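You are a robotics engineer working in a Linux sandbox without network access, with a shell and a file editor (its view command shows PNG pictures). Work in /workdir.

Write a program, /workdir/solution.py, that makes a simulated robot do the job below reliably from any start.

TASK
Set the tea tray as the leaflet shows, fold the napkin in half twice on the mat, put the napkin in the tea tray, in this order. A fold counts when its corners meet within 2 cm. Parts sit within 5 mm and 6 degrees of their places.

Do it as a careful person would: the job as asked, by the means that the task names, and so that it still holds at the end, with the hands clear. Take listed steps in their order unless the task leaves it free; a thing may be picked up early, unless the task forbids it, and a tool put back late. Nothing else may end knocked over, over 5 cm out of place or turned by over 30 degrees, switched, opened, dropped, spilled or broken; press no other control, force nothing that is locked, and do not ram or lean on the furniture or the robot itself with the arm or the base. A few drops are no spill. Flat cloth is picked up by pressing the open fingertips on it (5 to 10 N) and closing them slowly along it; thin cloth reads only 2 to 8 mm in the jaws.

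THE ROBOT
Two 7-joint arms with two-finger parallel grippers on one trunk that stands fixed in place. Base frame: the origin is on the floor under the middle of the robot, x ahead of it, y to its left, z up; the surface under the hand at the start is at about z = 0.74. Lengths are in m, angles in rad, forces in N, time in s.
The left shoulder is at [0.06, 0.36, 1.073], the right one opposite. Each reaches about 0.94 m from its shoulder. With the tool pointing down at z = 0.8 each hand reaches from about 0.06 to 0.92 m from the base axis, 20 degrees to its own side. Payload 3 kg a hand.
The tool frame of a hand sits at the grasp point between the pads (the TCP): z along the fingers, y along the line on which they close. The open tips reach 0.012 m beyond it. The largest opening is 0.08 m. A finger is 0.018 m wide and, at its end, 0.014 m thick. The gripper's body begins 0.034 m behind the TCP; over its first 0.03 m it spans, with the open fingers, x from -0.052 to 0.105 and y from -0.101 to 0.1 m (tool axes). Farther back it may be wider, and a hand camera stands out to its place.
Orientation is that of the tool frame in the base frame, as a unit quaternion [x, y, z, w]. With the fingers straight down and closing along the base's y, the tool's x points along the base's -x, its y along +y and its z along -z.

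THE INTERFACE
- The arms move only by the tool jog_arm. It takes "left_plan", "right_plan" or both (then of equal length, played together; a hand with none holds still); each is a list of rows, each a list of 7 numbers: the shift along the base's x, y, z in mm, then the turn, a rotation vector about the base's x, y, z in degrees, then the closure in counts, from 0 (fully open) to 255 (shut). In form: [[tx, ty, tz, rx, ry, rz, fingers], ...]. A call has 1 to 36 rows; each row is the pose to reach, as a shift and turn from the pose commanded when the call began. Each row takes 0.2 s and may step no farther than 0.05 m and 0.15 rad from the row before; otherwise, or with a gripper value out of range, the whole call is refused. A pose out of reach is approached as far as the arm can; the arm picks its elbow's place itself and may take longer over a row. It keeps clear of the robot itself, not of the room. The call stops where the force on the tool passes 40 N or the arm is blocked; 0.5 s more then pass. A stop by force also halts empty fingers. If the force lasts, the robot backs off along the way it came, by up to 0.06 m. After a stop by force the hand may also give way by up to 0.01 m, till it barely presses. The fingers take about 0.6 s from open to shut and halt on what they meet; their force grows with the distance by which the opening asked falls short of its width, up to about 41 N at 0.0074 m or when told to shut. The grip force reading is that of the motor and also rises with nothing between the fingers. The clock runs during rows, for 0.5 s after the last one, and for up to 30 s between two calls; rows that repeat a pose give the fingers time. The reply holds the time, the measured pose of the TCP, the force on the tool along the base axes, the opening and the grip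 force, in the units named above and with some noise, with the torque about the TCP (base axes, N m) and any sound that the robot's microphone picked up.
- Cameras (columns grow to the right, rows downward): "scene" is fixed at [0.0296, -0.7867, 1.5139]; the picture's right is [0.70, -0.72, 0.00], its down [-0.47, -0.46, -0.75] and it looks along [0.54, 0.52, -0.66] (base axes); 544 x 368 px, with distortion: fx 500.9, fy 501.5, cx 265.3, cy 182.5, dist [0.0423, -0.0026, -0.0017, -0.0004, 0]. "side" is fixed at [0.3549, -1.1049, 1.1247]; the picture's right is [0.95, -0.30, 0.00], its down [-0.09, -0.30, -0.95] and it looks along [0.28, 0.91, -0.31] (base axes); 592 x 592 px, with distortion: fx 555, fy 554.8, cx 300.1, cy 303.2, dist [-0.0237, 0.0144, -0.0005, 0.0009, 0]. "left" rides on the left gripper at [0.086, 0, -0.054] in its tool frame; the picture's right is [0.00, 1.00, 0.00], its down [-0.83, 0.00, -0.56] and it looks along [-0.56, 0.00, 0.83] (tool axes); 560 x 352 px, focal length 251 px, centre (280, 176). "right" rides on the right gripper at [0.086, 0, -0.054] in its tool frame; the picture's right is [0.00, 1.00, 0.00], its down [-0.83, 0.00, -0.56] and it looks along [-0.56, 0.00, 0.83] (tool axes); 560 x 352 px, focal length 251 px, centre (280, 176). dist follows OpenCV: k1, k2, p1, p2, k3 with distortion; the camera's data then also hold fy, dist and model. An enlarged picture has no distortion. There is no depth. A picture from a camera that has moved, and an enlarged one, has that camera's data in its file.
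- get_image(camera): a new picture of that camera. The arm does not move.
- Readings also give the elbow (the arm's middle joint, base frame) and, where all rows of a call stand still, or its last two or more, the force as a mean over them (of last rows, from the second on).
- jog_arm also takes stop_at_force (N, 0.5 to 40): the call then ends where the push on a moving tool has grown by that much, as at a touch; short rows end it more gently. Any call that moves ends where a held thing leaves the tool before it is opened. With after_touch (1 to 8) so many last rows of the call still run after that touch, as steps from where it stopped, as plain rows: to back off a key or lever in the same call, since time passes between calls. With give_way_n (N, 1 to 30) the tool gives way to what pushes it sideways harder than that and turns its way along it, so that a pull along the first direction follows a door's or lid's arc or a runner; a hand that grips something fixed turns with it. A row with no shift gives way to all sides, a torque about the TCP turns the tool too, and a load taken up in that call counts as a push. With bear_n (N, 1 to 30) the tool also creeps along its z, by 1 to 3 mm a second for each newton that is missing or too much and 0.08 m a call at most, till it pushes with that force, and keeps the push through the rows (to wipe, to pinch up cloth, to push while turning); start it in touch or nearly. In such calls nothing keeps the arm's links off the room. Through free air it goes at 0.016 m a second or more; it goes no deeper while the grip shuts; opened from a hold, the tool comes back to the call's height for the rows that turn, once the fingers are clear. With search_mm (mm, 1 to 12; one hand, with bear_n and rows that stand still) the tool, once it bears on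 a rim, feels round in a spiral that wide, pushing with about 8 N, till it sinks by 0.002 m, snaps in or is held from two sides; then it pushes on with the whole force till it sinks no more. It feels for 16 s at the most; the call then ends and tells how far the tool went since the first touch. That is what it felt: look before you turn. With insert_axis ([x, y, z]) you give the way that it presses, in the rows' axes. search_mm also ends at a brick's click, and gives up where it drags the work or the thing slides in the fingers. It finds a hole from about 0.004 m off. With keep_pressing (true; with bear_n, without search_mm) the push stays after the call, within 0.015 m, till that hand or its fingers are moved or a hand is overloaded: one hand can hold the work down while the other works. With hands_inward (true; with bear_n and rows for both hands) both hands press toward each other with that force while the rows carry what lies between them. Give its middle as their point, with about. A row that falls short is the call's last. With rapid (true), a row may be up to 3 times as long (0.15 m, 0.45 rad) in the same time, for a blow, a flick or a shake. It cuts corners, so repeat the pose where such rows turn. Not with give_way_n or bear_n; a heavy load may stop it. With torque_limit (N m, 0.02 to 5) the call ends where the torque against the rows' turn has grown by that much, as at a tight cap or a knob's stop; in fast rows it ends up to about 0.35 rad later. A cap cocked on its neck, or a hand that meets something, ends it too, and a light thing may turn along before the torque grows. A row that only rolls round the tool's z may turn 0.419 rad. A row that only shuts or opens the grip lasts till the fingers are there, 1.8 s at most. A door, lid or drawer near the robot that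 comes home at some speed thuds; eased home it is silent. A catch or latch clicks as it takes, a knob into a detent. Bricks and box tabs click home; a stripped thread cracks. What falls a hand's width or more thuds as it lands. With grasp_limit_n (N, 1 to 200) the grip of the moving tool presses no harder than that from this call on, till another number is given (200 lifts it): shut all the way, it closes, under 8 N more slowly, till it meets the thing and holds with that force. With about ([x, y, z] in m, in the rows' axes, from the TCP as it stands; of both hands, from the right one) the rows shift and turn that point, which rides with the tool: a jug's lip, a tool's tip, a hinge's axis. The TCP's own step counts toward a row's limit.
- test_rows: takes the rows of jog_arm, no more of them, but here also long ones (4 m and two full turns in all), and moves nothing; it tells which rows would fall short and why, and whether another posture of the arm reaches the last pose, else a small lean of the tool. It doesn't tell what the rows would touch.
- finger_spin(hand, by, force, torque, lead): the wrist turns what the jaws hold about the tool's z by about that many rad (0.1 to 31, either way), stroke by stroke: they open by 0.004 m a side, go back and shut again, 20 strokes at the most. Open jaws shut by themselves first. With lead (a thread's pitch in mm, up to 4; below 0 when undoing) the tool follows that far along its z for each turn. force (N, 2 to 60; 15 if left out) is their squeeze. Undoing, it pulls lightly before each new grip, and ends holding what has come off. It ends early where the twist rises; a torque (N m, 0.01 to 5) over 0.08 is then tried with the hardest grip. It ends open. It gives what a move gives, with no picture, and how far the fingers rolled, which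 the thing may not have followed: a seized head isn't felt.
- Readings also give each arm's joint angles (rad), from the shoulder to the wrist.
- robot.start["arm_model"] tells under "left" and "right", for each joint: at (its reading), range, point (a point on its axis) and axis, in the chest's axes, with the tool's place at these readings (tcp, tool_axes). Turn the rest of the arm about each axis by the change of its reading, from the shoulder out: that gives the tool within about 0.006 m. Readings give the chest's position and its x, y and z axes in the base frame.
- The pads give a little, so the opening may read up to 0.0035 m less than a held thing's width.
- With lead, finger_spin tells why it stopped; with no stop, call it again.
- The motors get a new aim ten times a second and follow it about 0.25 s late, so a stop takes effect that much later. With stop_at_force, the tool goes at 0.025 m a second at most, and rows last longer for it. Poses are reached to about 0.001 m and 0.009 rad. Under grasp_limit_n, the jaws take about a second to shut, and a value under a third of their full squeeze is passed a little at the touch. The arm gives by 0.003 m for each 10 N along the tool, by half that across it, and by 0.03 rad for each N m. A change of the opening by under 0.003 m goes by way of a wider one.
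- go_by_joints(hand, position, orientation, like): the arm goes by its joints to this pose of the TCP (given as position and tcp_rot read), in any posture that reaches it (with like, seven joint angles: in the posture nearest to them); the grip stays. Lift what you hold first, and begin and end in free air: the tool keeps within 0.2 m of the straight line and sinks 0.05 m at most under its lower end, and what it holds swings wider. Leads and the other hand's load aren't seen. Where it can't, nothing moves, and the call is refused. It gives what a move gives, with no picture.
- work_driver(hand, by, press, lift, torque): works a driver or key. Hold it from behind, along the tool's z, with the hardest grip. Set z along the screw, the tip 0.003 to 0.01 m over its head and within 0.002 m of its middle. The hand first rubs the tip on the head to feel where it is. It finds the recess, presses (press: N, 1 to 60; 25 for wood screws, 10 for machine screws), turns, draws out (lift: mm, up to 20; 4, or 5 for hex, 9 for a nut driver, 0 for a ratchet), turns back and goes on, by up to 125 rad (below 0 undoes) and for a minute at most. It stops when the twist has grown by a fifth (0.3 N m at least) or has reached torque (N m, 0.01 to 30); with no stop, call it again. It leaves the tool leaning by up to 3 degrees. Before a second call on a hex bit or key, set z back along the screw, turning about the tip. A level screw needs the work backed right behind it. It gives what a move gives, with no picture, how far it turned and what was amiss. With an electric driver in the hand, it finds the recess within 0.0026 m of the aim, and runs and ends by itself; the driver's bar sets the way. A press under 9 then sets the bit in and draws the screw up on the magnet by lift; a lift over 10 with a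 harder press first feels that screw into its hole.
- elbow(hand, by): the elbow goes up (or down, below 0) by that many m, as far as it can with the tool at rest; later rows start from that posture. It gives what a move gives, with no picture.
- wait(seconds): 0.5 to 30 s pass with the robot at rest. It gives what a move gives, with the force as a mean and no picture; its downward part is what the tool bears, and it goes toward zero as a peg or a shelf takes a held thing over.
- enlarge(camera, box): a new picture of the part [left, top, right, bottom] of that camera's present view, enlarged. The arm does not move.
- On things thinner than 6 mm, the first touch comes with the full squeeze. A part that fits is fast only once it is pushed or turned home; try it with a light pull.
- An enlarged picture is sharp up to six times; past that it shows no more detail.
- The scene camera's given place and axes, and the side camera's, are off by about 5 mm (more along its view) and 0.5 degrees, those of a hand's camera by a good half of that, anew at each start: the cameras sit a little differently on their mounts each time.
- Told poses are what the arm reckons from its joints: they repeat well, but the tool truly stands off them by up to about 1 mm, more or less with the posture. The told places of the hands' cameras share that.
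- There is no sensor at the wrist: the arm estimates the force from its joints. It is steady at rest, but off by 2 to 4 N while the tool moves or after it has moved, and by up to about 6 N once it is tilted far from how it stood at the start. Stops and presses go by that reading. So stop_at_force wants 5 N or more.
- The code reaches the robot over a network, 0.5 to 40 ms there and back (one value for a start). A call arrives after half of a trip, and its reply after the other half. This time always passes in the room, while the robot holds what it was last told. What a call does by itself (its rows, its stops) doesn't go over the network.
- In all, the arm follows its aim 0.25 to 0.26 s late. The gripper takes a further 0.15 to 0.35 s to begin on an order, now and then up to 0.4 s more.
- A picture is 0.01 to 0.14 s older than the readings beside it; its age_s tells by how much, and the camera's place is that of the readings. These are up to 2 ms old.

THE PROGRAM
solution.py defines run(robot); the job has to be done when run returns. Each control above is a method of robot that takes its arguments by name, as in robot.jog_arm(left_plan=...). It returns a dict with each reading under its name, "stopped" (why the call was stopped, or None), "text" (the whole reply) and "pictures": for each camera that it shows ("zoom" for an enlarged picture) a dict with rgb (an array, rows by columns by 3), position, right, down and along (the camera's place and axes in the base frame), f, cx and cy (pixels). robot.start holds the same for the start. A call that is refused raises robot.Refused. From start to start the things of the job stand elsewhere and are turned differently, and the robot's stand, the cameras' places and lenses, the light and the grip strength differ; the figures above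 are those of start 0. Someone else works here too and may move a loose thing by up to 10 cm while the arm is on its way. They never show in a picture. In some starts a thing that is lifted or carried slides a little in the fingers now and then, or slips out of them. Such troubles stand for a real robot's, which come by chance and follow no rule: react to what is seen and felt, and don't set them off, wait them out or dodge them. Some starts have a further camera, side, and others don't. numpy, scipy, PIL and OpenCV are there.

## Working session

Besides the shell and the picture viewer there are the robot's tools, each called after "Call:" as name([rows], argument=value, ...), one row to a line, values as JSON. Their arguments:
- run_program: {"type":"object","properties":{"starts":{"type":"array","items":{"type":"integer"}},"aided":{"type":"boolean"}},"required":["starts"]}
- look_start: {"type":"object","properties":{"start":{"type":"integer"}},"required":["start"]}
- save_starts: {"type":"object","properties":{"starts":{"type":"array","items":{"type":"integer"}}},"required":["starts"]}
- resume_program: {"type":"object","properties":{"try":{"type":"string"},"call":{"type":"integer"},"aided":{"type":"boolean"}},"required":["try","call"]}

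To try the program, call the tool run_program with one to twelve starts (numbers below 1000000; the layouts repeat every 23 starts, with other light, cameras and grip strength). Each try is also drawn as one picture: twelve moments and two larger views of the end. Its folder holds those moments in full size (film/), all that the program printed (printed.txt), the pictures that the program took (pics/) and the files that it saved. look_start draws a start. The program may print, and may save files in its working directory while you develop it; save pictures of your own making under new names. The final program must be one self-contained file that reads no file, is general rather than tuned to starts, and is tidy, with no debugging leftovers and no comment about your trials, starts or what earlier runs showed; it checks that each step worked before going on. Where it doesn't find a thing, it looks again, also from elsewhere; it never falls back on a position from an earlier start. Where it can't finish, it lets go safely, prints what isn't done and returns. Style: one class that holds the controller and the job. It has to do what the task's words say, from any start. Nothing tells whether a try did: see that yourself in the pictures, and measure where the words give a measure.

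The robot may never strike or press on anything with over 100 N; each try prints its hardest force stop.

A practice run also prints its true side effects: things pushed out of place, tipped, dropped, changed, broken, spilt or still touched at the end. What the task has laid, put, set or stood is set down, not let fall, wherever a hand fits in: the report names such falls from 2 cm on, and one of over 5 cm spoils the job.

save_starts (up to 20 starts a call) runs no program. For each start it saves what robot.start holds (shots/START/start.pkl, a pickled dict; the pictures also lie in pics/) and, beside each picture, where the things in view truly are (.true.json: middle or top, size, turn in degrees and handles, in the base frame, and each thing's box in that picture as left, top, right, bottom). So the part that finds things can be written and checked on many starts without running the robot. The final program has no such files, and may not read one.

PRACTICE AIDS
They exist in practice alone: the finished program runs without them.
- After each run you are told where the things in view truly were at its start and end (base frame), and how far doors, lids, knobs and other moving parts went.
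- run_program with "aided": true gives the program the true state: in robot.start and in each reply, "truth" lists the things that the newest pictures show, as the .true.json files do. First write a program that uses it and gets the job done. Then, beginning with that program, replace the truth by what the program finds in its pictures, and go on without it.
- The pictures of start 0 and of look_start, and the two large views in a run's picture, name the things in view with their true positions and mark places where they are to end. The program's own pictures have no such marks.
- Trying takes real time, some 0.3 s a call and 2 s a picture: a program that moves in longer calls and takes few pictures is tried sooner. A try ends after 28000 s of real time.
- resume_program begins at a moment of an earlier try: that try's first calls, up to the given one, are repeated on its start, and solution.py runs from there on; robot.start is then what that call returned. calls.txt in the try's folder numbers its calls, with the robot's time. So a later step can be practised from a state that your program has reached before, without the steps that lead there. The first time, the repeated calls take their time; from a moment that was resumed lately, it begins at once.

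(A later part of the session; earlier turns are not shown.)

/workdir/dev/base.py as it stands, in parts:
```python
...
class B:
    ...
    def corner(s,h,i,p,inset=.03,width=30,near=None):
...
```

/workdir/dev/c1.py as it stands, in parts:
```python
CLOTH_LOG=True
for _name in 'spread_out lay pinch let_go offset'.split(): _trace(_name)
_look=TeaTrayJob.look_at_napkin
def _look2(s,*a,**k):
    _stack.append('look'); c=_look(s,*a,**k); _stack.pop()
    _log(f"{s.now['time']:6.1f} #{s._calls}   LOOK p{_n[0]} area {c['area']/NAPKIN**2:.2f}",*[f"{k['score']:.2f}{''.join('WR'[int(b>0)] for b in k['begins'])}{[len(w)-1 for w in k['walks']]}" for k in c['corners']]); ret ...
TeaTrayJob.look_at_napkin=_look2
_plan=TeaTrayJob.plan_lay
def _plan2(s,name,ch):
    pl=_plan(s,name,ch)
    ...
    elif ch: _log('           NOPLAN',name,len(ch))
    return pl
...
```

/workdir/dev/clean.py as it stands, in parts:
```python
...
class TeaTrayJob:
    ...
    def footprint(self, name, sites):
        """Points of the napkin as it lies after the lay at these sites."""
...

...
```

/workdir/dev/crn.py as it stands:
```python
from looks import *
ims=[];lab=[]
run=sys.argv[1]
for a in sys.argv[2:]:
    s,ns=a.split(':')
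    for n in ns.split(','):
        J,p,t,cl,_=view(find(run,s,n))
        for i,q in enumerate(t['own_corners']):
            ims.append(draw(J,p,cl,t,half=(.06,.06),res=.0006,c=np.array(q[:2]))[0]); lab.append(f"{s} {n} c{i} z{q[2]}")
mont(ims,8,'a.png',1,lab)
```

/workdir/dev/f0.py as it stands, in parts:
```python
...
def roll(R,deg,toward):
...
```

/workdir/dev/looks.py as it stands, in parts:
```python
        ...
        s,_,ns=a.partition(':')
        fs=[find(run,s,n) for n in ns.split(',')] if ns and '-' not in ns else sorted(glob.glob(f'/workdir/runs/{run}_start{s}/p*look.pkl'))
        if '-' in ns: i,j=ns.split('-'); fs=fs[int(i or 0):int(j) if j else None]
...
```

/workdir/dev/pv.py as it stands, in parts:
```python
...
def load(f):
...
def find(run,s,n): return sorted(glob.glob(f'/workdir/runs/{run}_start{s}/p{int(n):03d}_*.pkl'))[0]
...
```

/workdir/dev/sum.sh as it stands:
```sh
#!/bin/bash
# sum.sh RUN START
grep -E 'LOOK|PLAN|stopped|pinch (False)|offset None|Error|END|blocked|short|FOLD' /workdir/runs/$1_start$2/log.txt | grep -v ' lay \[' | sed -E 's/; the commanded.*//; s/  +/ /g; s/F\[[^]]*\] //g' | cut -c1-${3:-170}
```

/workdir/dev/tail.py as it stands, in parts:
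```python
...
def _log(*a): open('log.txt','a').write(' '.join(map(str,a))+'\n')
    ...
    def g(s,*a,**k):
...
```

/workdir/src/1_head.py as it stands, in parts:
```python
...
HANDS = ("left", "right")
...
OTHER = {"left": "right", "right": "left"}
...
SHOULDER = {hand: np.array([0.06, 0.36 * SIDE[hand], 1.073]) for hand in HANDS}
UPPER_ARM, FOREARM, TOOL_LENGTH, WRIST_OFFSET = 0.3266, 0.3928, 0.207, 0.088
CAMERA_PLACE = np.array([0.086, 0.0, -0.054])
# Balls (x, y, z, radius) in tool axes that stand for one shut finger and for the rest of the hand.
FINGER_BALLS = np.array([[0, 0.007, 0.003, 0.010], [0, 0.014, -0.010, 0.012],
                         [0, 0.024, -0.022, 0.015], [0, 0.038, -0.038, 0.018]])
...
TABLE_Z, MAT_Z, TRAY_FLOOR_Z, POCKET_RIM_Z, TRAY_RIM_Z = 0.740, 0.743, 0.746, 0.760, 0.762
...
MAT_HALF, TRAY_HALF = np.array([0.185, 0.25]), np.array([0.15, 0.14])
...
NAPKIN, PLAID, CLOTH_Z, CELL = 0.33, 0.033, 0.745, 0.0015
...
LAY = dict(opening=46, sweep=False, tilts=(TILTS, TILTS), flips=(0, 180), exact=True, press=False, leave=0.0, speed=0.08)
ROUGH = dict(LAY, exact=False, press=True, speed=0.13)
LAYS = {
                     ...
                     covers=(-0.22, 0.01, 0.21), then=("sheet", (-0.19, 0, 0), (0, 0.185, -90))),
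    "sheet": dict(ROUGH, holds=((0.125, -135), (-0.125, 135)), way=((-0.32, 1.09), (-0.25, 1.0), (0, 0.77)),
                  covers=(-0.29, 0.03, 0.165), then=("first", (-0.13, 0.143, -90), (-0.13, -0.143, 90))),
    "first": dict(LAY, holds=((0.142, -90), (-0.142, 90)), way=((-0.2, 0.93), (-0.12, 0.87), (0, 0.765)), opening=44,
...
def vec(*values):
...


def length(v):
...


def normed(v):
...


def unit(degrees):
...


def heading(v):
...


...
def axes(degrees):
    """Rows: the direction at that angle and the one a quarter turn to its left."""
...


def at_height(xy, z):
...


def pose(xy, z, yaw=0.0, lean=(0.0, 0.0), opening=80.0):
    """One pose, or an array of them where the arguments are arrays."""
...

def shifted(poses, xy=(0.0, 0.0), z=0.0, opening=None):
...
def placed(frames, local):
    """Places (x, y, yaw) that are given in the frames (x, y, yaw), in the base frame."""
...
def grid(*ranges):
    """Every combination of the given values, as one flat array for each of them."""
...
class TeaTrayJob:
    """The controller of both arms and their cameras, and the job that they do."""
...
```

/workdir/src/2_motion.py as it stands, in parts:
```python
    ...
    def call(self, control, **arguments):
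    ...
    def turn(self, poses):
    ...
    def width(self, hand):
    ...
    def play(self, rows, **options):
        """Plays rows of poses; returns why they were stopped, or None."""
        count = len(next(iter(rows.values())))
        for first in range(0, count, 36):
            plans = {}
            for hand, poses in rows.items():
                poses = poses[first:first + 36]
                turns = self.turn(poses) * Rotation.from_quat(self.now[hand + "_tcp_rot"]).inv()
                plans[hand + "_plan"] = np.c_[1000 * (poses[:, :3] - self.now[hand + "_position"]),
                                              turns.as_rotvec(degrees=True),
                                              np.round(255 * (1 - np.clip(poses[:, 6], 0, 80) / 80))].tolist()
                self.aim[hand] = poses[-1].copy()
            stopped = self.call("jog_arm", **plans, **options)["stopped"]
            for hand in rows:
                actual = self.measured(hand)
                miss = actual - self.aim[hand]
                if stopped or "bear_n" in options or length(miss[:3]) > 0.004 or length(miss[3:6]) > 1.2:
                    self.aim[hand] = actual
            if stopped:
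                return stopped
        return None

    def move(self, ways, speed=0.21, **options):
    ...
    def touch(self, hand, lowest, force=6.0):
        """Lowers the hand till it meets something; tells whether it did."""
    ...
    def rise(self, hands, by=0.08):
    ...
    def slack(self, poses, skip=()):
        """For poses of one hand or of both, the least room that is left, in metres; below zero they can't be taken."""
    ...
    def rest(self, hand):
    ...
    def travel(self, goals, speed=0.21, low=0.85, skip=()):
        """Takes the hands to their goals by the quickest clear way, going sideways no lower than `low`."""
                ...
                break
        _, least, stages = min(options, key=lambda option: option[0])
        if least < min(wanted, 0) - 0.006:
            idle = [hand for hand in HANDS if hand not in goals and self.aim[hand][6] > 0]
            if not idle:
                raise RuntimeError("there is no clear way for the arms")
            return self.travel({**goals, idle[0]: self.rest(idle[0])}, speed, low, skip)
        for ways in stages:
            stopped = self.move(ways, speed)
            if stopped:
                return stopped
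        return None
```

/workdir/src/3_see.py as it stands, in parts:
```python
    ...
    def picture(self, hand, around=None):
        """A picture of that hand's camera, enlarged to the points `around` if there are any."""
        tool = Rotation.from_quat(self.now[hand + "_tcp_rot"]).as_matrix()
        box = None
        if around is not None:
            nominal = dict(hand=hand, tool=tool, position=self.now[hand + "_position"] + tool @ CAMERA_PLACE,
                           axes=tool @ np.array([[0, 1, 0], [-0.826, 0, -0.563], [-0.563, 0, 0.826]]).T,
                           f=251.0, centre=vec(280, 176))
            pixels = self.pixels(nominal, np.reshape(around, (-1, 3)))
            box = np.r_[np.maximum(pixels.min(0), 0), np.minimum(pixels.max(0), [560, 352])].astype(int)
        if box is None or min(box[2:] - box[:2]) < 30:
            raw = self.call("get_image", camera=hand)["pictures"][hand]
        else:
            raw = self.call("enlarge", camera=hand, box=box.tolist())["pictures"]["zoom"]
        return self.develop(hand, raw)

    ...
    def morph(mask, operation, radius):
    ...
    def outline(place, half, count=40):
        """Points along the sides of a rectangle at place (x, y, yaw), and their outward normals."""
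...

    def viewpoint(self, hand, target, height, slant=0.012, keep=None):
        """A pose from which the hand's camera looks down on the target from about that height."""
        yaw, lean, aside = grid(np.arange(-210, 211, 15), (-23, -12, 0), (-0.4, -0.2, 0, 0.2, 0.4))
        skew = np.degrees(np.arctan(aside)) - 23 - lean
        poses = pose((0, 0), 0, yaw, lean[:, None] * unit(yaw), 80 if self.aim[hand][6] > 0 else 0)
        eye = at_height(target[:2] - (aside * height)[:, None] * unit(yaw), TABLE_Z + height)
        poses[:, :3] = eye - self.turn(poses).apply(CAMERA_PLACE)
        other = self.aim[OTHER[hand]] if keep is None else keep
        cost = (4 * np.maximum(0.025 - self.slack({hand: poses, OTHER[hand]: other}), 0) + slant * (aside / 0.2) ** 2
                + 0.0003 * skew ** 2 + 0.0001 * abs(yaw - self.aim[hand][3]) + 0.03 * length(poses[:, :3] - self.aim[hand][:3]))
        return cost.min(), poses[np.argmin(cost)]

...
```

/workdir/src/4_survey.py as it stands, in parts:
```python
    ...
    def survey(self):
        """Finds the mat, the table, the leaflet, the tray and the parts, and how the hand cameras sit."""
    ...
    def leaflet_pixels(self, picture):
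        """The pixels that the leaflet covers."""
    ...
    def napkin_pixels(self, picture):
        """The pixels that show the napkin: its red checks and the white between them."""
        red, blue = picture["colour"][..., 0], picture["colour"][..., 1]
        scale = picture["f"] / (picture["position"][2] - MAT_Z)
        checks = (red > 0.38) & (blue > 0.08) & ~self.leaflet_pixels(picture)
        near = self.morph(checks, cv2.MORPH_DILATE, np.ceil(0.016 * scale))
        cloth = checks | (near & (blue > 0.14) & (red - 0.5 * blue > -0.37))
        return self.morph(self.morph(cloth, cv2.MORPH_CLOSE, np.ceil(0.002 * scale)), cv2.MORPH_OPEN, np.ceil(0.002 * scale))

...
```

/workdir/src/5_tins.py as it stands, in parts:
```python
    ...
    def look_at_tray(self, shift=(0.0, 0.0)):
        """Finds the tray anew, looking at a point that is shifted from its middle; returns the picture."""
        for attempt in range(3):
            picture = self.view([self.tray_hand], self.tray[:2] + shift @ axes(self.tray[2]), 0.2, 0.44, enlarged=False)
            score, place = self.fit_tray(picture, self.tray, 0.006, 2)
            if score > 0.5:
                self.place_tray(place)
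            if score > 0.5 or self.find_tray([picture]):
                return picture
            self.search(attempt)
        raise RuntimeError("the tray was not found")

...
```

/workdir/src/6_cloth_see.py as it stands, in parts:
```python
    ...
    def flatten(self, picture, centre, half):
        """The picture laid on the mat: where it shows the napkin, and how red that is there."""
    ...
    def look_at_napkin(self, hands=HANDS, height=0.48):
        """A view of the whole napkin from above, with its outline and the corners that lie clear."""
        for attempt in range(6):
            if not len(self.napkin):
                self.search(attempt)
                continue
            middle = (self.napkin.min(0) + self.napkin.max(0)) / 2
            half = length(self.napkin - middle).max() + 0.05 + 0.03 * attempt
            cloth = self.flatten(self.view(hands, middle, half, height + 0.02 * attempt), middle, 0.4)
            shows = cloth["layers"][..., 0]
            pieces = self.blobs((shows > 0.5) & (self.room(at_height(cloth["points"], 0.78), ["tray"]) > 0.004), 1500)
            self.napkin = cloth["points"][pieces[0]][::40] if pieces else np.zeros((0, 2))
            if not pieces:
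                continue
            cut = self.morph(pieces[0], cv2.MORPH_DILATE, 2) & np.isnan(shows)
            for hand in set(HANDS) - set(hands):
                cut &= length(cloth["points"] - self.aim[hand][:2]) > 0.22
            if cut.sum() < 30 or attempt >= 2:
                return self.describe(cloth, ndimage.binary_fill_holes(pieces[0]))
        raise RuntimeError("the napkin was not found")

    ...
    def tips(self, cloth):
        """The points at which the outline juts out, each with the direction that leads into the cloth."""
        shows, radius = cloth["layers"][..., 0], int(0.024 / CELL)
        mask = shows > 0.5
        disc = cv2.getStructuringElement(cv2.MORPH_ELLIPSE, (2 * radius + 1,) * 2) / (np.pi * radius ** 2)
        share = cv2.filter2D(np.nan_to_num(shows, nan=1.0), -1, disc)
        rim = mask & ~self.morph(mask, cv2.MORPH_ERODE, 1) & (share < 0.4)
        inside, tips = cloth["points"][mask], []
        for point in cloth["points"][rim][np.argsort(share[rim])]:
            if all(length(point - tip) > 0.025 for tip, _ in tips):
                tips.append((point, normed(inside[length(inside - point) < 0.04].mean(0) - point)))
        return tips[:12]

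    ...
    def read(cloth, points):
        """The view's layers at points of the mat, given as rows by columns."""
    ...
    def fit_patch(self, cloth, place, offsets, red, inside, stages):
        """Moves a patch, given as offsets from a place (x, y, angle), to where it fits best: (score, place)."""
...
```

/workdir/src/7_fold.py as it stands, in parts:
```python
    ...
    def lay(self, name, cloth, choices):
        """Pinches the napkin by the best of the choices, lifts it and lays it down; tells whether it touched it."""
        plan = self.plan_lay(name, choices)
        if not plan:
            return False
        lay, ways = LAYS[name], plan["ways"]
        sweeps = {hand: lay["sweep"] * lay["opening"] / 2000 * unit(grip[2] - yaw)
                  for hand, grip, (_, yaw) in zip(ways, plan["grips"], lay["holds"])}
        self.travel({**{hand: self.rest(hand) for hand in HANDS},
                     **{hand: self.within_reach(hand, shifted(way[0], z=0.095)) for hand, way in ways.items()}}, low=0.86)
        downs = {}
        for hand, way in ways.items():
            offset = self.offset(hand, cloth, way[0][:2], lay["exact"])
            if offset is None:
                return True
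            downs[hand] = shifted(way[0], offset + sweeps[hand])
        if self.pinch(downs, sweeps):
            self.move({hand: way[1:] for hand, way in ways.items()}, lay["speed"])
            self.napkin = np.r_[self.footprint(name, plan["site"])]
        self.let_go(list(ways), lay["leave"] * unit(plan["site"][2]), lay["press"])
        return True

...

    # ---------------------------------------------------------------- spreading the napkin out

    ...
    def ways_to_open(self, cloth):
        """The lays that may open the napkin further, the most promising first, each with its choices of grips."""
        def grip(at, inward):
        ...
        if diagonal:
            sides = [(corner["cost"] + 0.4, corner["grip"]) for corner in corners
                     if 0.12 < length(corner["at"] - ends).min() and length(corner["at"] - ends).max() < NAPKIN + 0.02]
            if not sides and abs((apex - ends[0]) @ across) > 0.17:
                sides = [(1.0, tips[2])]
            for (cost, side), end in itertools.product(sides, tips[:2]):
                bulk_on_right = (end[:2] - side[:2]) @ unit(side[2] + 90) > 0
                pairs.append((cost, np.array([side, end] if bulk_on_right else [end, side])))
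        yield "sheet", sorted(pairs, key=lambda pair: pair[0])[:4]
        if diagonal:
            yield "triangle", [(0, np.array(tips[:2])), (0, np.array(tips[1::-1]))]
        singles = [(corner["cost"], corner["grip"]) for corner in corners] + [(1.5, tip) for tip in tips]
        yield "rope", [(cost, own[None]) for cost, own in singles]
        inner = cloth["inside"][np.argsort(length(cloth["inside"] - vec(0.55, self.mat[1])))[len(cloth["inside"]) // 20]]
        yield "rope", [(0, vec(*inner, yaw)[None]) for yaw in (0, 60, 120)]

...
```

View /workdir/dev/a.png

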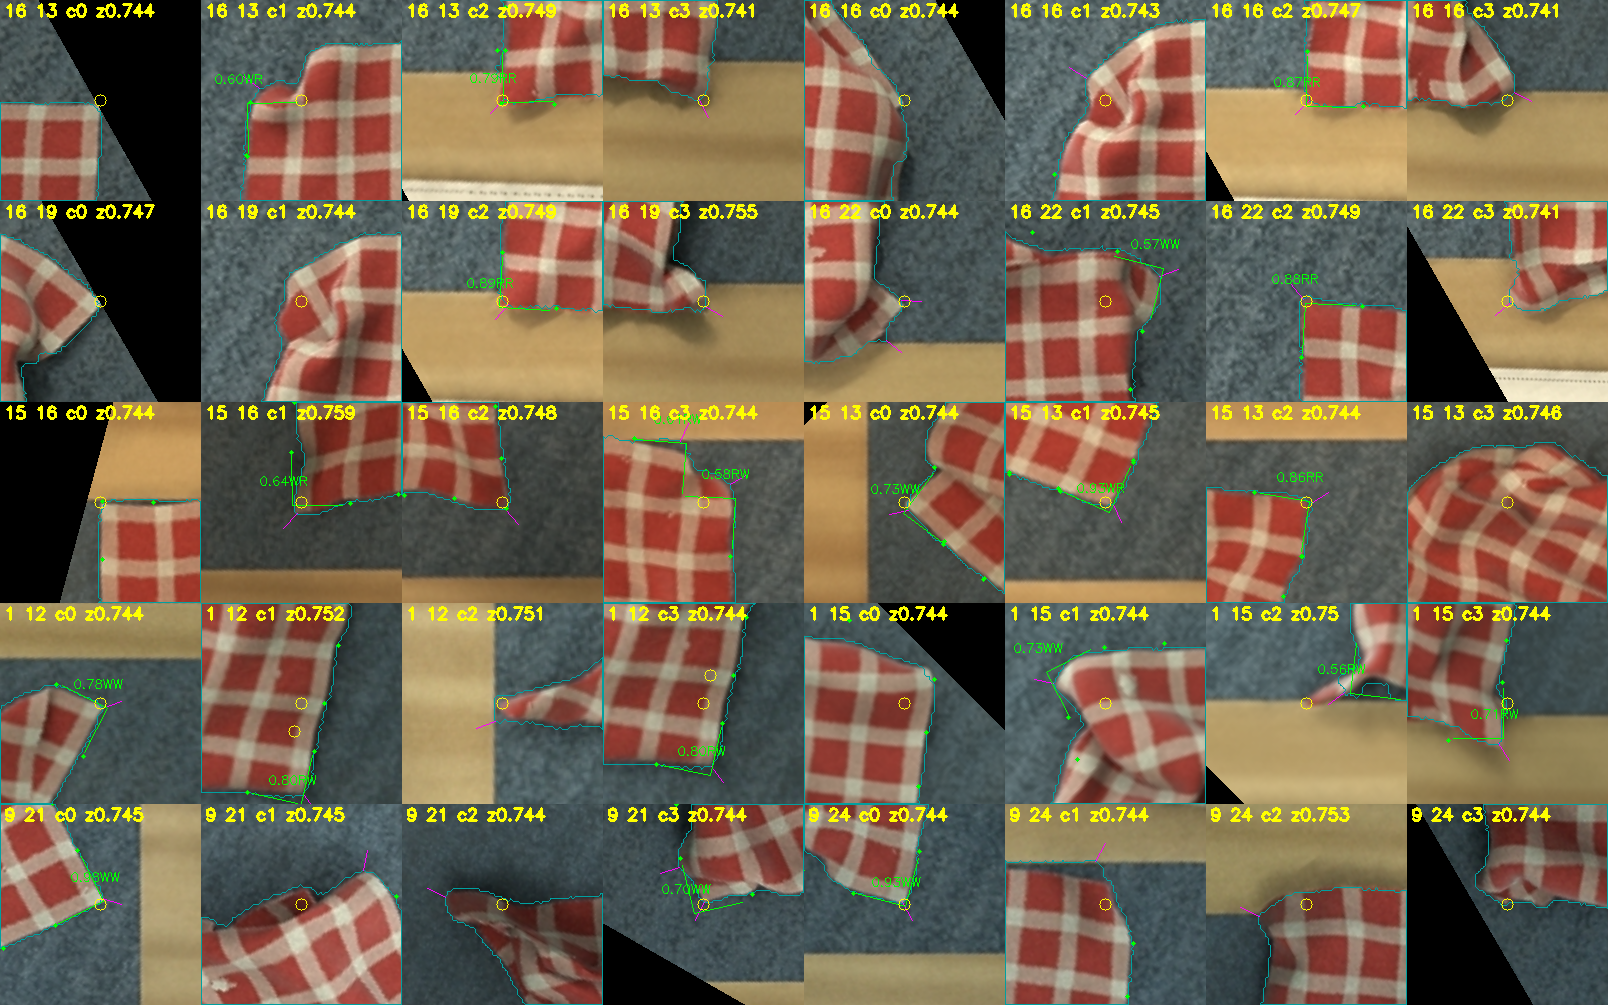

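```bash
cd /workdir; python3 - <<'E'
import re
def sub(f,a,b,n=1):
    s=open(f).read(); assert a in s,(f,a); open(f,'w').write(s.replace(a,b))
sub('src/1_head.py','CAMERA_PLACE = np.array([0.086, 0.0, -0.054])\n','''CAMERA_PLACE = np.array([0.086, 0.0, -0.054])
CAMERA_AXES = np.array([[0, 1, 0], [-0.826, 0, -0.563], [-0.563, 0, 0.826]]).T
''')
sub('src/3_see.py','''                           axes=tool @ np.array([[0, 1, 0], [-0.826, 0, -0.563], [-0.563, 0, 0.826]]).T,
                           f=251.0, centre=vec(280, 176))''','''                           axes=tool @ CAMERA_AXES, f=251.0, centre=vec(280, 176))''')
s=open('src/3_see.py').read(); a=s.index('    def viewpoint(')
s=s[:a]+'''    def viewpoint(self, hand, target, cover, height, other):
        """A pose from which the hand's camera looks down on the target from about that height and sees the `cover`."""
        yaw, lean, aside = grid(np.arange(-210, 211, 15), (-30, -22, -12, 0), np.linspace(-0.4, 0.4, 9))
        skew = np.degrees(np.arctan(aside)) - 23 - lean
        poses = pose((0, 0), 0, yaw, lean[:, None] * unit(yaw))
        eye, tool = at_height(target[:2] - (aside * height)[:, None] * unit(yaw), TABLE_Z + height), self.turn(poses)
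        poses[:, :3] = eye - tool.apply(CAMERA_PLACE)
        local = (cover - eye[:, None]) @ (tool.as_matrix() @ CAMERA_AXES)
        right, down = abs(local[..., 0]) / local[..., 2], local[..., 1] / local[..., 2]
        unseen = np.maximum.reduce([right - 1.08, abs(down) - 0.68, np.minimum(-down - 0.33, right - 0.3), 0 * down])
        cost = (4 * np.maximum(0.025 - self.slack({hand: poses, OTHER[hand]: other}), 0) + 0.012 * (aside / 0.2) ** 2
                + 0.0001 * (skew ** 2 + abs(yaw - self.aim[hand][3])) + 0.03 * length(poses[:, :3] - self.aim[hand][:3])
                + unseen.max(1))
        return cost.min(), poses[np.argmin(cost)]

    def view(self, hands, target, cover, height, enlarged=True):
        """Looks down on the target and the points round it with the hand that suits best; the other steps aside."""
        options, cover = [], at_height(cover, MAT_Z)
        for hand in hands:
            other = OTHER[hand]
            aside = {other: self.rest(other)} if length(self.aim[other][:2] - target[:2]) < 0.42 else {}
            if aside and length(aside[other][:2] - target[:2]) < 0.42:
                aside[other][2] += 0.08
            cost, goal = self.viewpoint(hand, target, cover, height, aside.get(other, self.aim[other]))
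            options.append((cost, hand, {hand: shifted(goal, opening=0 if self.load[hand] else 80), **aside}))
        _, hand, goals = min(options, key=lambda option: option[0])
        self.travel(goals)
        return self.picture(hand, cover if enlarged else None)
'''
open('src/3_see.py','w').write(s)
sub('src/5_tins.py','''            picture = self.view([self.tray_hand], self.tray[:2] + shift @ axes(self.tray[2]), 0.2, 0.44, enlarged=False)
''','''            target = self.tray[:2] + shift @ axes(self.tray[2])
            picture = self.view([self.tray_hand], target, self.outline(self.tray, TRAY_HALF, 4)[0], 0.44, enlarged=False)
''')
sub('src/6_cloth_see.py','''            half = length(self.napkin - middle).max() + 0.05 + 0.03 * attempt
            cloth = self.flatten(self.view(hands, middle, half, height + 0.02 * attempt), middle, 0.4)
''','''            ring = unit(np.arange(0, 360, 15))
            cover = self.napkin[np.argmax(self.napkin @ ring.T, 0)] + (0.05 + 0.02 * attempt) * ring
            cloth = self.flatten(self.view(hands, middle, cover, height + 0.025 * attempt), middle, 0.4)
''')
sub('src/6_cloth_see.py','''            cut = self.morph(pieces[0], cv2.MORPH_DILATE, 2) & np.isnan(shows)
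            for hand in set(HANDS) - set(hands):
                cut &= length(cloth["points"] - self.aim[hand][:2]) > 0.22
            if cut.sum() < 30 or attempt >= 2:
''','''            if attempt >= 2 or not (self.morph(pieces[0], cv2.MORPH_DILATE, 3) & np.isnan(shows)).any():
''')
sub('src/6_cloth_see.py','cv2.filter2D(np.nan_to_num(shows, nan=1.0), -1, disc)','cv2.filter2D(np.nan_to_num(shows), -1, disc)')
sub('src/4_survey.py','''        red, blue = picture["colour"][..., 0], picture["colour"][..., 1]
        scale = picture["f"] / (picture["position"][2] - MAT_Z)
        checks = (red > 0.38) & (blue > 0.08) & ~self.leaflet_pixels(picture)
        near = self.morph(checks, cv2.MORPH_DILATE, np.ceil(0.016 * scale))
        cloth = checks | (near & (blue > 0.14) & (red - 0.5 * blue > -0.37))
''','''        red, blue, light = np.moveaxis(picture["colour"].astype(np.float32), -1, 0)
        scale = picture["f"] / (picture["position"][2] - MAT_Z)
        checks = (red > 0.55) & (blue > 0.08) & ~self.leaflet_pixels(picture)
        near = self.morph(checks, cv2.MORPH_DILATE, np.ceil(0.016 * scale))
        weight, level = (cv2.GaussianBlur(checks * layer, (0, 0), 0.008 * scale) for layer in (1.0, red + light))
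        bright = red + light > level / (weight + 1e-6) - 0.3
        cloth = checks | (near & bright & (blue > 0.13) & (red - 0.5 * blue > -0.37))
''')
sub('src/2_motion.py','''            if stopped:
                return stopped
        return None
''' if False else '''            stopped = self.move(ways, speed)
            if stopped:
                return stopped
        return None
''','''            stopped = self.move(ways, speed)
            if stopped:
                return stopped
        for hand in goals:
            self.untwist(hand)
        return None

    def untwist(self, hand):
        """Brings the elbow of a raised and empty arm back up where the first and third joints have wound apart."""
        joints = vec(*self.now[hand + "_joint angles"])
        if abs(joints[2]) > 0.4 and self.aim[hand][2] > 1.0 and self.aim[hand][6] > 0:
            like = joints * [0, 1, 0, 1, 0, 1, 1]
            like[0] = np.radians(heading(self.aim[hand] - np.r_[SHOULDER[hand], np.zeros(4)]))
            try:
                self.call("go_by_joints", hand=hand, position=self.now[hand + "_position"],
                          orientation=self.now[hand + "_tcp_rot"], like=like.tolist())
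            except self.robot.Refused:
                self.call("elbow", hand=hand, by=0.1)
''')
sub('src/1_head.py','way=((-0.32, 1.09), (-0.25, 1.0), (0, 0.77)),','way=((-0.345, 1.08), (-0.29, 1.03), (-0.24, 0.99), (0, 0.77)),')
sub('src/1_head.py','ROUGH = dict(LAY, exact=False, press=True, speed=0.13)','ROUGH = dict(LAY, exact=False, speed=0.15)')
sub('src/1_head.py','covers=(-0.29, 0.03, 0.165), then','press=True, covers=(-0.29, 0.03, 0.165), then')
s=open('src/7_fold.py').read(); a=s.index('        downs = {}\n'); b=s.index('    # ---------------------------------------------------------------- spreading')
s=s[:a]+'''        downs, bare = {}, set()
        for hand, way in ways.items():
            near = self.flatten(self.picture(hand), way[0][:2], 0.2)
            offset = self.offset(cloth, near, way[0][:2], lay["exact"])
            if offset is None:
                return True
            downs[hand] = shifted(way[0], offset + sweeps[hand])
            pads = placed(downs[hand][[0, 1, 3]], [(0, side * (0.005 + lay["opening"] / 2000), 0) for side in (-1, 1)])
            if not (self.read(near, pads[None, :, :2])[..., 0] > 0.5).any():
                bare.add(hand)
        if self.pinch(downs, sweeps, bare):
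            self.move({hand: way[1:] for hand, way in ways.items()}, lay["speed"])
            self.napkin = self.footprint(name, plan["site"])
        self.let_go(list(ways), lay["leave"] * unit(plan["site"][2]), lay["press"])
        return True

    def offset(self, cloth, near, at, exact):
        """How far from `at` a close view shows that spot of the napkin; None if the napkin has been moved."""
        steps = np.arange(-0.045, 0.046, 0.003)
        offsets = np.stack(grid(steps, steps), -1)
        shows, red = np.nan_to_num(self.read(cloth, at + offsets[None])[0]).T
        score, place = self.fit_patch(near, vec(*at, 0), offsets, red, shows, ((0.006, 2), (0.0012, 0.5)))
        if score > 0.55:
            return place[:2] - at
        there = np.nanmean(self.read(near, at + 0.3 * offsets[None])[..., 0]) > 0.3
        return np.zeros(2) if there and not exact else None

    def skimming(self, poses, gap):
        """The poses at the height where the fingertips pass that far above the mat."""
        along, across = (np.radians(abs((poses[..., 4:6] * unit(poses[..., 3] + turn)).sum(-1))) for turn in (0, 90))
        tips = 0.012 * np.cos(np.hypot(along, across)) + 0.009 * np.sin(along) + (0.014 + poses[..., 6] / 2000) * np.sin(across)
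        return shifted(poses, z=MAT_Z + tips + gap - poses[..., 2])

    def pinch(self, downs, sweeps, bare):
        """Presses the open fingers on the cloth and closes them along it; tells whether all hands hold it.

        The hands in `bare` stand astride a narrow end, and close just above the mat.
        """
        for attempt in range(3):
            self.move({hand: [self.skimming(down, 0.05), self.skimming(down, 0.012)] for hand, down in downs.items()}, 0.1)
            for hand, down in downs.items():
                self.touch(hand, self.skimming(down, 0.0015 - 0.0004 * attempt if hand in bare else -0.003)[2], 5)
            shares = np.r_[0, np.linspace(0, 1, 8), 1]
            rows = {hand: shifted(self.aim[hand], -shares[:, None] * sweeps[hand], opening=(1 - shares) * down[6])
                    for hand, down in downs.items()}
            pressing = {hand: own for hand, own in rows.items() if hand not in bare}
            if pressing and not self.play(pressing, bear_n=7, insert_axis=[0, 0, -1], grasp_limit_n=200):
                rows = {hand: own for hand, own in rows.items() if hand in bare}
            for hand, own in rows.items():
                own[:, 2] = max(self.aim[hand][2], self.skimming(own[0], 0.0007)[2])
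                own[:, 6] = np.minimum(own[:, 6], 1000 * self.width(hand))
            if rows:
                self.play(rows, grasp_limit_n=200)
            downs = {hand: shifted(down, opening=down[6] + 5) for hand, down in downs.items() if not self.has_cloth(hand)}
            if not downs:
                return True
            self.move({hand: [shifted(self.aim[hand], z=0.02)] for hand in downs}, 0.06)
        return False

    def has_cloth(self, hand):
        return 0.0008 < self.width(hand) < 0.02

    def let_go(self, hands, shift, press):
        """Opens the hands, if asked to with the tips on the cloth so that they spread its pleat, and takes them up."""
        shares = np.r_[np.linspace(0, 1, 6), 1]
        rows = {hand: shifted(self.aim[hand], shares[:, None] * shift, opening=46 * shares) for hand in hands}
        if press:
            rows = {hand: self.skimming(own, 0.0009) for hand, own in rows.items()}
            self.move({hand: [own[0]] for hand, own in rows.items()}, 0.03)
        self.play(rows)
        self.rise(hands, 0.09)

'''+s[b:]
s=s.replace('''        yield "sheet", sorted(''','''        if cloth["area"] > 0.55 * NAPKIN ** 2:
            left, right = (np.outer(hull[..., 0], hull[..., 1]) * sign for sign in (1, -1))
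            cross = left + right.T
            triangles = cross[:, :, None] + cross[None] + cross.T[:, None]
            i, j = np.unravel_index(np.argmax(triangles.max(2) - triangles.min(2)), cross.shape)
            quad = []
            for tip in hull[[i, triangles[i, j].argmin(), j, triangles[i, j].argmax()]]:
                clean = [(corner["cost"], corner["grip"]) for corner in corners if length(corner["at"] - tip) < 0.03]
                quad.append(clean[0] if clean else (1.0, grip(tip, normed(cloth["inside"].mean(0) - tip))))
            pairs = [(a[0] + b[0], np.array([b[1], a[1]])) for a, b in zip(quad, quad[1:] + quad[:1])]
        yield "sheet", sorted(''')
open('src/7_fold.py','w').write(s)
E
cat >> dev/c1.py <<'E'
_move=TeaTrayJob.move
def _move2(s,ways,*a,**k):
    if HANG and _stack and _stack[-1]=='lay' and len(next(iter(ways.values())))>=9:
        r=_move(s,{h:w[:7] for h,w in ways.items()},*a,**k)
        if r: return r
        raw=s.call('get_image',camera='scene')['pictures']['scene']; t=_T['napkin']; c=np.array(t['own_corners'])
        cv2.imwrite(f'hang{_n[0]:03d}.png',np.asarray(raw['rgb'])[...,::-1])
        _log('           HANG z',c[:,2].tolist(),'sides',length(c-np.roll(c,-1,0)).round(3).tolist(),[round(s.width(h)*1000,1) for h in ways])
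        return _move(s,{h:w[7:] for h,w in ways.items()},*a,**k)
    return _move(s,ways,*a,**k)
TeaTrayJob.move=_move2; HANG=True
_call3=TeaTrayJob.call
def _call4(s,control,**k):
    if control in('go_by_joints','elbow'): b=s.now[k['hand']+'_joint angles']
    r=_call3(s,control,**k)
    if control in('go_by_joints','elbow'): _log('           JOINTS',control,k['hand'],np.round(b,1).tolist(),np.round(s.now[k['hand']+'_joint angles'],1).tolist(),r['stopped'])
    return r
TeaTrayJob.call=_call4
E
cat > dev/x2.py <<'E'
def _run(s):
    s.survey()
    for i in range(5):
        cloth=s.look_at_napkin()
        if i==4 or cloth['area']>.96*NAPKIN**2: break
        any(s.lay(name,cloth,ch) for name,ch in s.ways_to_open(cloth))
TeaTrayJob.run=_run
E
sed -i "s/LOOK|PLAN/LOOK|HANG|JOINTS|leant|PLAN/" dev/sum.sh; sed -i 's/p\*look.pkl/p*look.pkl/' dev/looks.py
dev/build.sh dev/c1.py dev/x2.py; cd dev; python3 crn.py 049 16:13 15:16 9:21,24; cat > t14.py <<'E'
from looks import *
for a in sys.argv[2:]:
    s,n=a.split(':'); J,p,t,cl,_=view(find(sys.argv[1],s,n))
    for name,ch in J.ways_to_open(cl): print(a,name,[(round(c,2),g.round(2).tolist()) for c,g in ch][:4]); break
E
python3 t14.py 049 16:13 9:24
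```

```text
1399 dev/clean.py
16:13 sheet [(np.float64(0.94), [[0.82, -0.19, 132.86], [0.55, -0.17, 39.68]]), (np.float64(0.94), [[0.79, 0.08, -128.2], [0.82, -0.19, 132.86]]), (np.float64(1.45), [[0.55, 0.09, -46.4], [0.79, 0.08, -128.2]]), (np.float64(1.45), [[0.55, -0.17, 39.68], [0.55, 0.09, -46.4]])]
9:24 sheet [(np.float64(0.96), [[0.4, -0.02, 30.78], [0.47, 0.2, -53.68]]), (np.float64(0.96), [[0.67, -0.03, 133.8], [0.4, -0.02, 30.78]]), (np.float64(1.51), [[0.47, 0.2, -53.68], [0.7, 0.18, -132.17]]), (np.float64(1.51), [[0.7, 0.18, -132.17], [0.67, -0.03, 133.8]])]
```

View /workdir/dev/a.png

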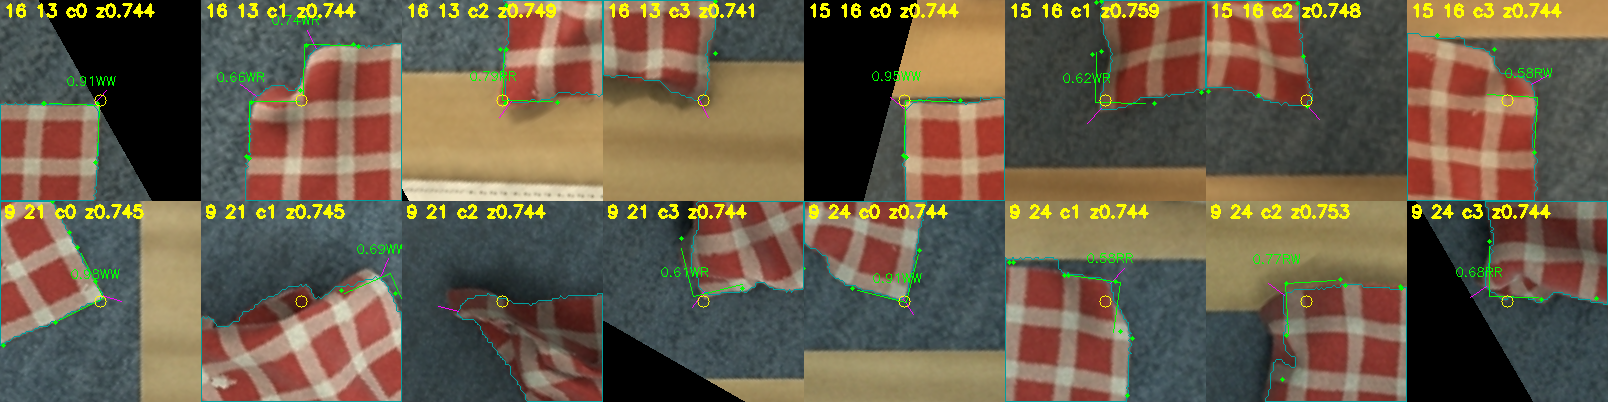

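```bash
cd /workdir; wc -l src/* dev/*.py dev/*.sh | tail -50; cat dev/build.sh; cat dev/x2.py; cat dev/c1.py; cat dev/sum.sh
```

```text
   146 src/1_head.py
   212 src/2_motion.py
   127 src/3_see.py
   275 src/4_survey.py
   229 src/5_tins.py
   110 src/6_cloth_see.py
   137 src/7_cloth.py
   156 src/7_fold.py
     7 src/8_run.py
   162 dev/base.py
    32 dev/c1.py
    58 dev/cal.py
  1399 dev/clean.py
    10 dev/crn.py
    35 dev/f0.py
    29 dev/f1.py
    21 dev/f2.py
    57 dev/k0.py
    16 dev/looks.py
    16 dev/mont.py
    17 dev/off.py
    15 dev/oldp.py
    29 dev/pv.py
    12 dev/rv.py
    16 dev/t0.py
     5 dev/t1.py
    16 dev/t10.py
    22 dev/t11.py
     8 dev/t12.py
    11 dev/t13.py
     4 dev/t14.py
    21 dev/t2.py
    19 dev/t3.py
    26 dev/t4.py
    17 dev/t5.py
    17 dev/t6.py
    10 dev/t7.py
    10 dev/t8.py
    14 dev/t9.py
    21 dev/t_survey.py
    49 dev/tail.py
    22 dev/u.py
    17 dev/x1.py
     7 dev/x2.py
     2 dev/build.sh
     2 dev/mk.sh
     1 dev/res.sh
    11 dev/show.sh
     3 dev/sum.sh
  3658 total
#!/bin/bash
cd /workdir; cat src/[0-8]*.py > dev/clean.py; cat dev/clean.py dev/tail.py "$@" > solution.py; python3 -c "import ast;ast.parse(open('solution.py').read())"; wc -l dev/clean.py
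def _run(s):
    s.survey()
    for i in range(5):
        cloth=s.look_at_napkin()
        if i==4 or cloth['area']>.96*NAPKIN**2: break
        any(s.lay(name,cloth,ch) for name,ch in s.ways_to_open(cloth))
TeaTrayJob.run=_run
CLOTH_LOG=True
for _name in 'spread_out lay pinch let_go offset'.split(): _trace(_name)
_look=TeaTrayJob.look_at_napkin
def _look2(s,*a,**k):
    _stack.append('look'); c=_look(s,*a,**k); _stack.pop()
    _log(f"{s.now['time']:6.1f} #{s._calls}   LOOK p{_n[0]} area {c['area']/NAPKIN**2:.2f}",*[f"{k['score']:.2f}{''.join('WR'[int(b>0)] for b in k['begins'])}{[len(w)-1 for w in k['walks']]}" for k in c['corners']]); return c
TeaTrayJob.look_at_napkin=_look2
_plan=TeaTrayJob.plan_lay
def _plan2(s,name,ch):
    pl=_plan(s,name,ch)
    if pl: _log(f"           PLAN {name} cost {pl['cost']:.2f} site {_fmt(pl['site'])}",*[f"{h[0]} {w[0][:2].round(3)} {w[0][3]:.0f}>{w[-1][3]:.0f} t{w[0][4:6]@unit(w[0][3]):.0f} L{length(w[:,4:6]).max():.0f}" for h,w in pl['ways'].items()])
    elif ch: _log('           NOPLAN',name,len(ch))
    return pl
TeaTrayJob.plan_lay=_plan2
_move=TeaTrayJob.move
def _move2(s,ways,*a,**k):
    if HANG and _stack and _stack[-1]=='lay' and len(next(iter(ways.values())))>=9:
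        r=_move(s,{h:w[:7] for h,w in ways.items()},*a,**k)
        if r: return r
        raw=s.call('get_image',camera='scene')['pictures']['scene']; t=_T['napkin']; c=np.array(t['own_corners'])
        cv2.imwrite(f'hang{_n[0]:03d}.png',np.asarray(raw['rgb'])[...,::-1])
        _log('           HANG z',c[:,2].tolist(),'sides',length(c-np.roll(c,-1,0)).round(3).tolist(),[round(s.width(h)*1000,1) for h in ways])
        return _move(s,{h:w[7:] for h,w in ways.items()},*a,**k)
    return _move(s,ways,*a,**k)
TeaTrayJob.move=_move2; HANG=True
_call3=TeaTrayJob.call
def _call4(s,control,**k):
    if control in('go_by_joints','elbow'): b=s.now[k['hand']+'_joint angles']
    r=_call3(s,control,**k)
    if control in('go_by_joints','elbow'): _log('           JOINTS',control,k['hand'],np.round(b,1).tolist(),np.round(s.now[k['hand']+'_joint angles'],1).tolist(),r['stopped'])
    return r
TeaTrayJob.call=_call4
#!/bin/bash
# sum.sh RUN START
grep -E 'LOOK|HANG|JOINTS|leant|PLAN|stopped|pinch (False)|offset None|Error|END|blocked|short|FOLD' /workdir/runs/$1_start$2/log.txt | grep -v ' lay \[' | sed -E 's/; the commanded.*//; s/  +/ /g; s/F\[[^]]*\] //g' | cut -c1-${3:-170}
```

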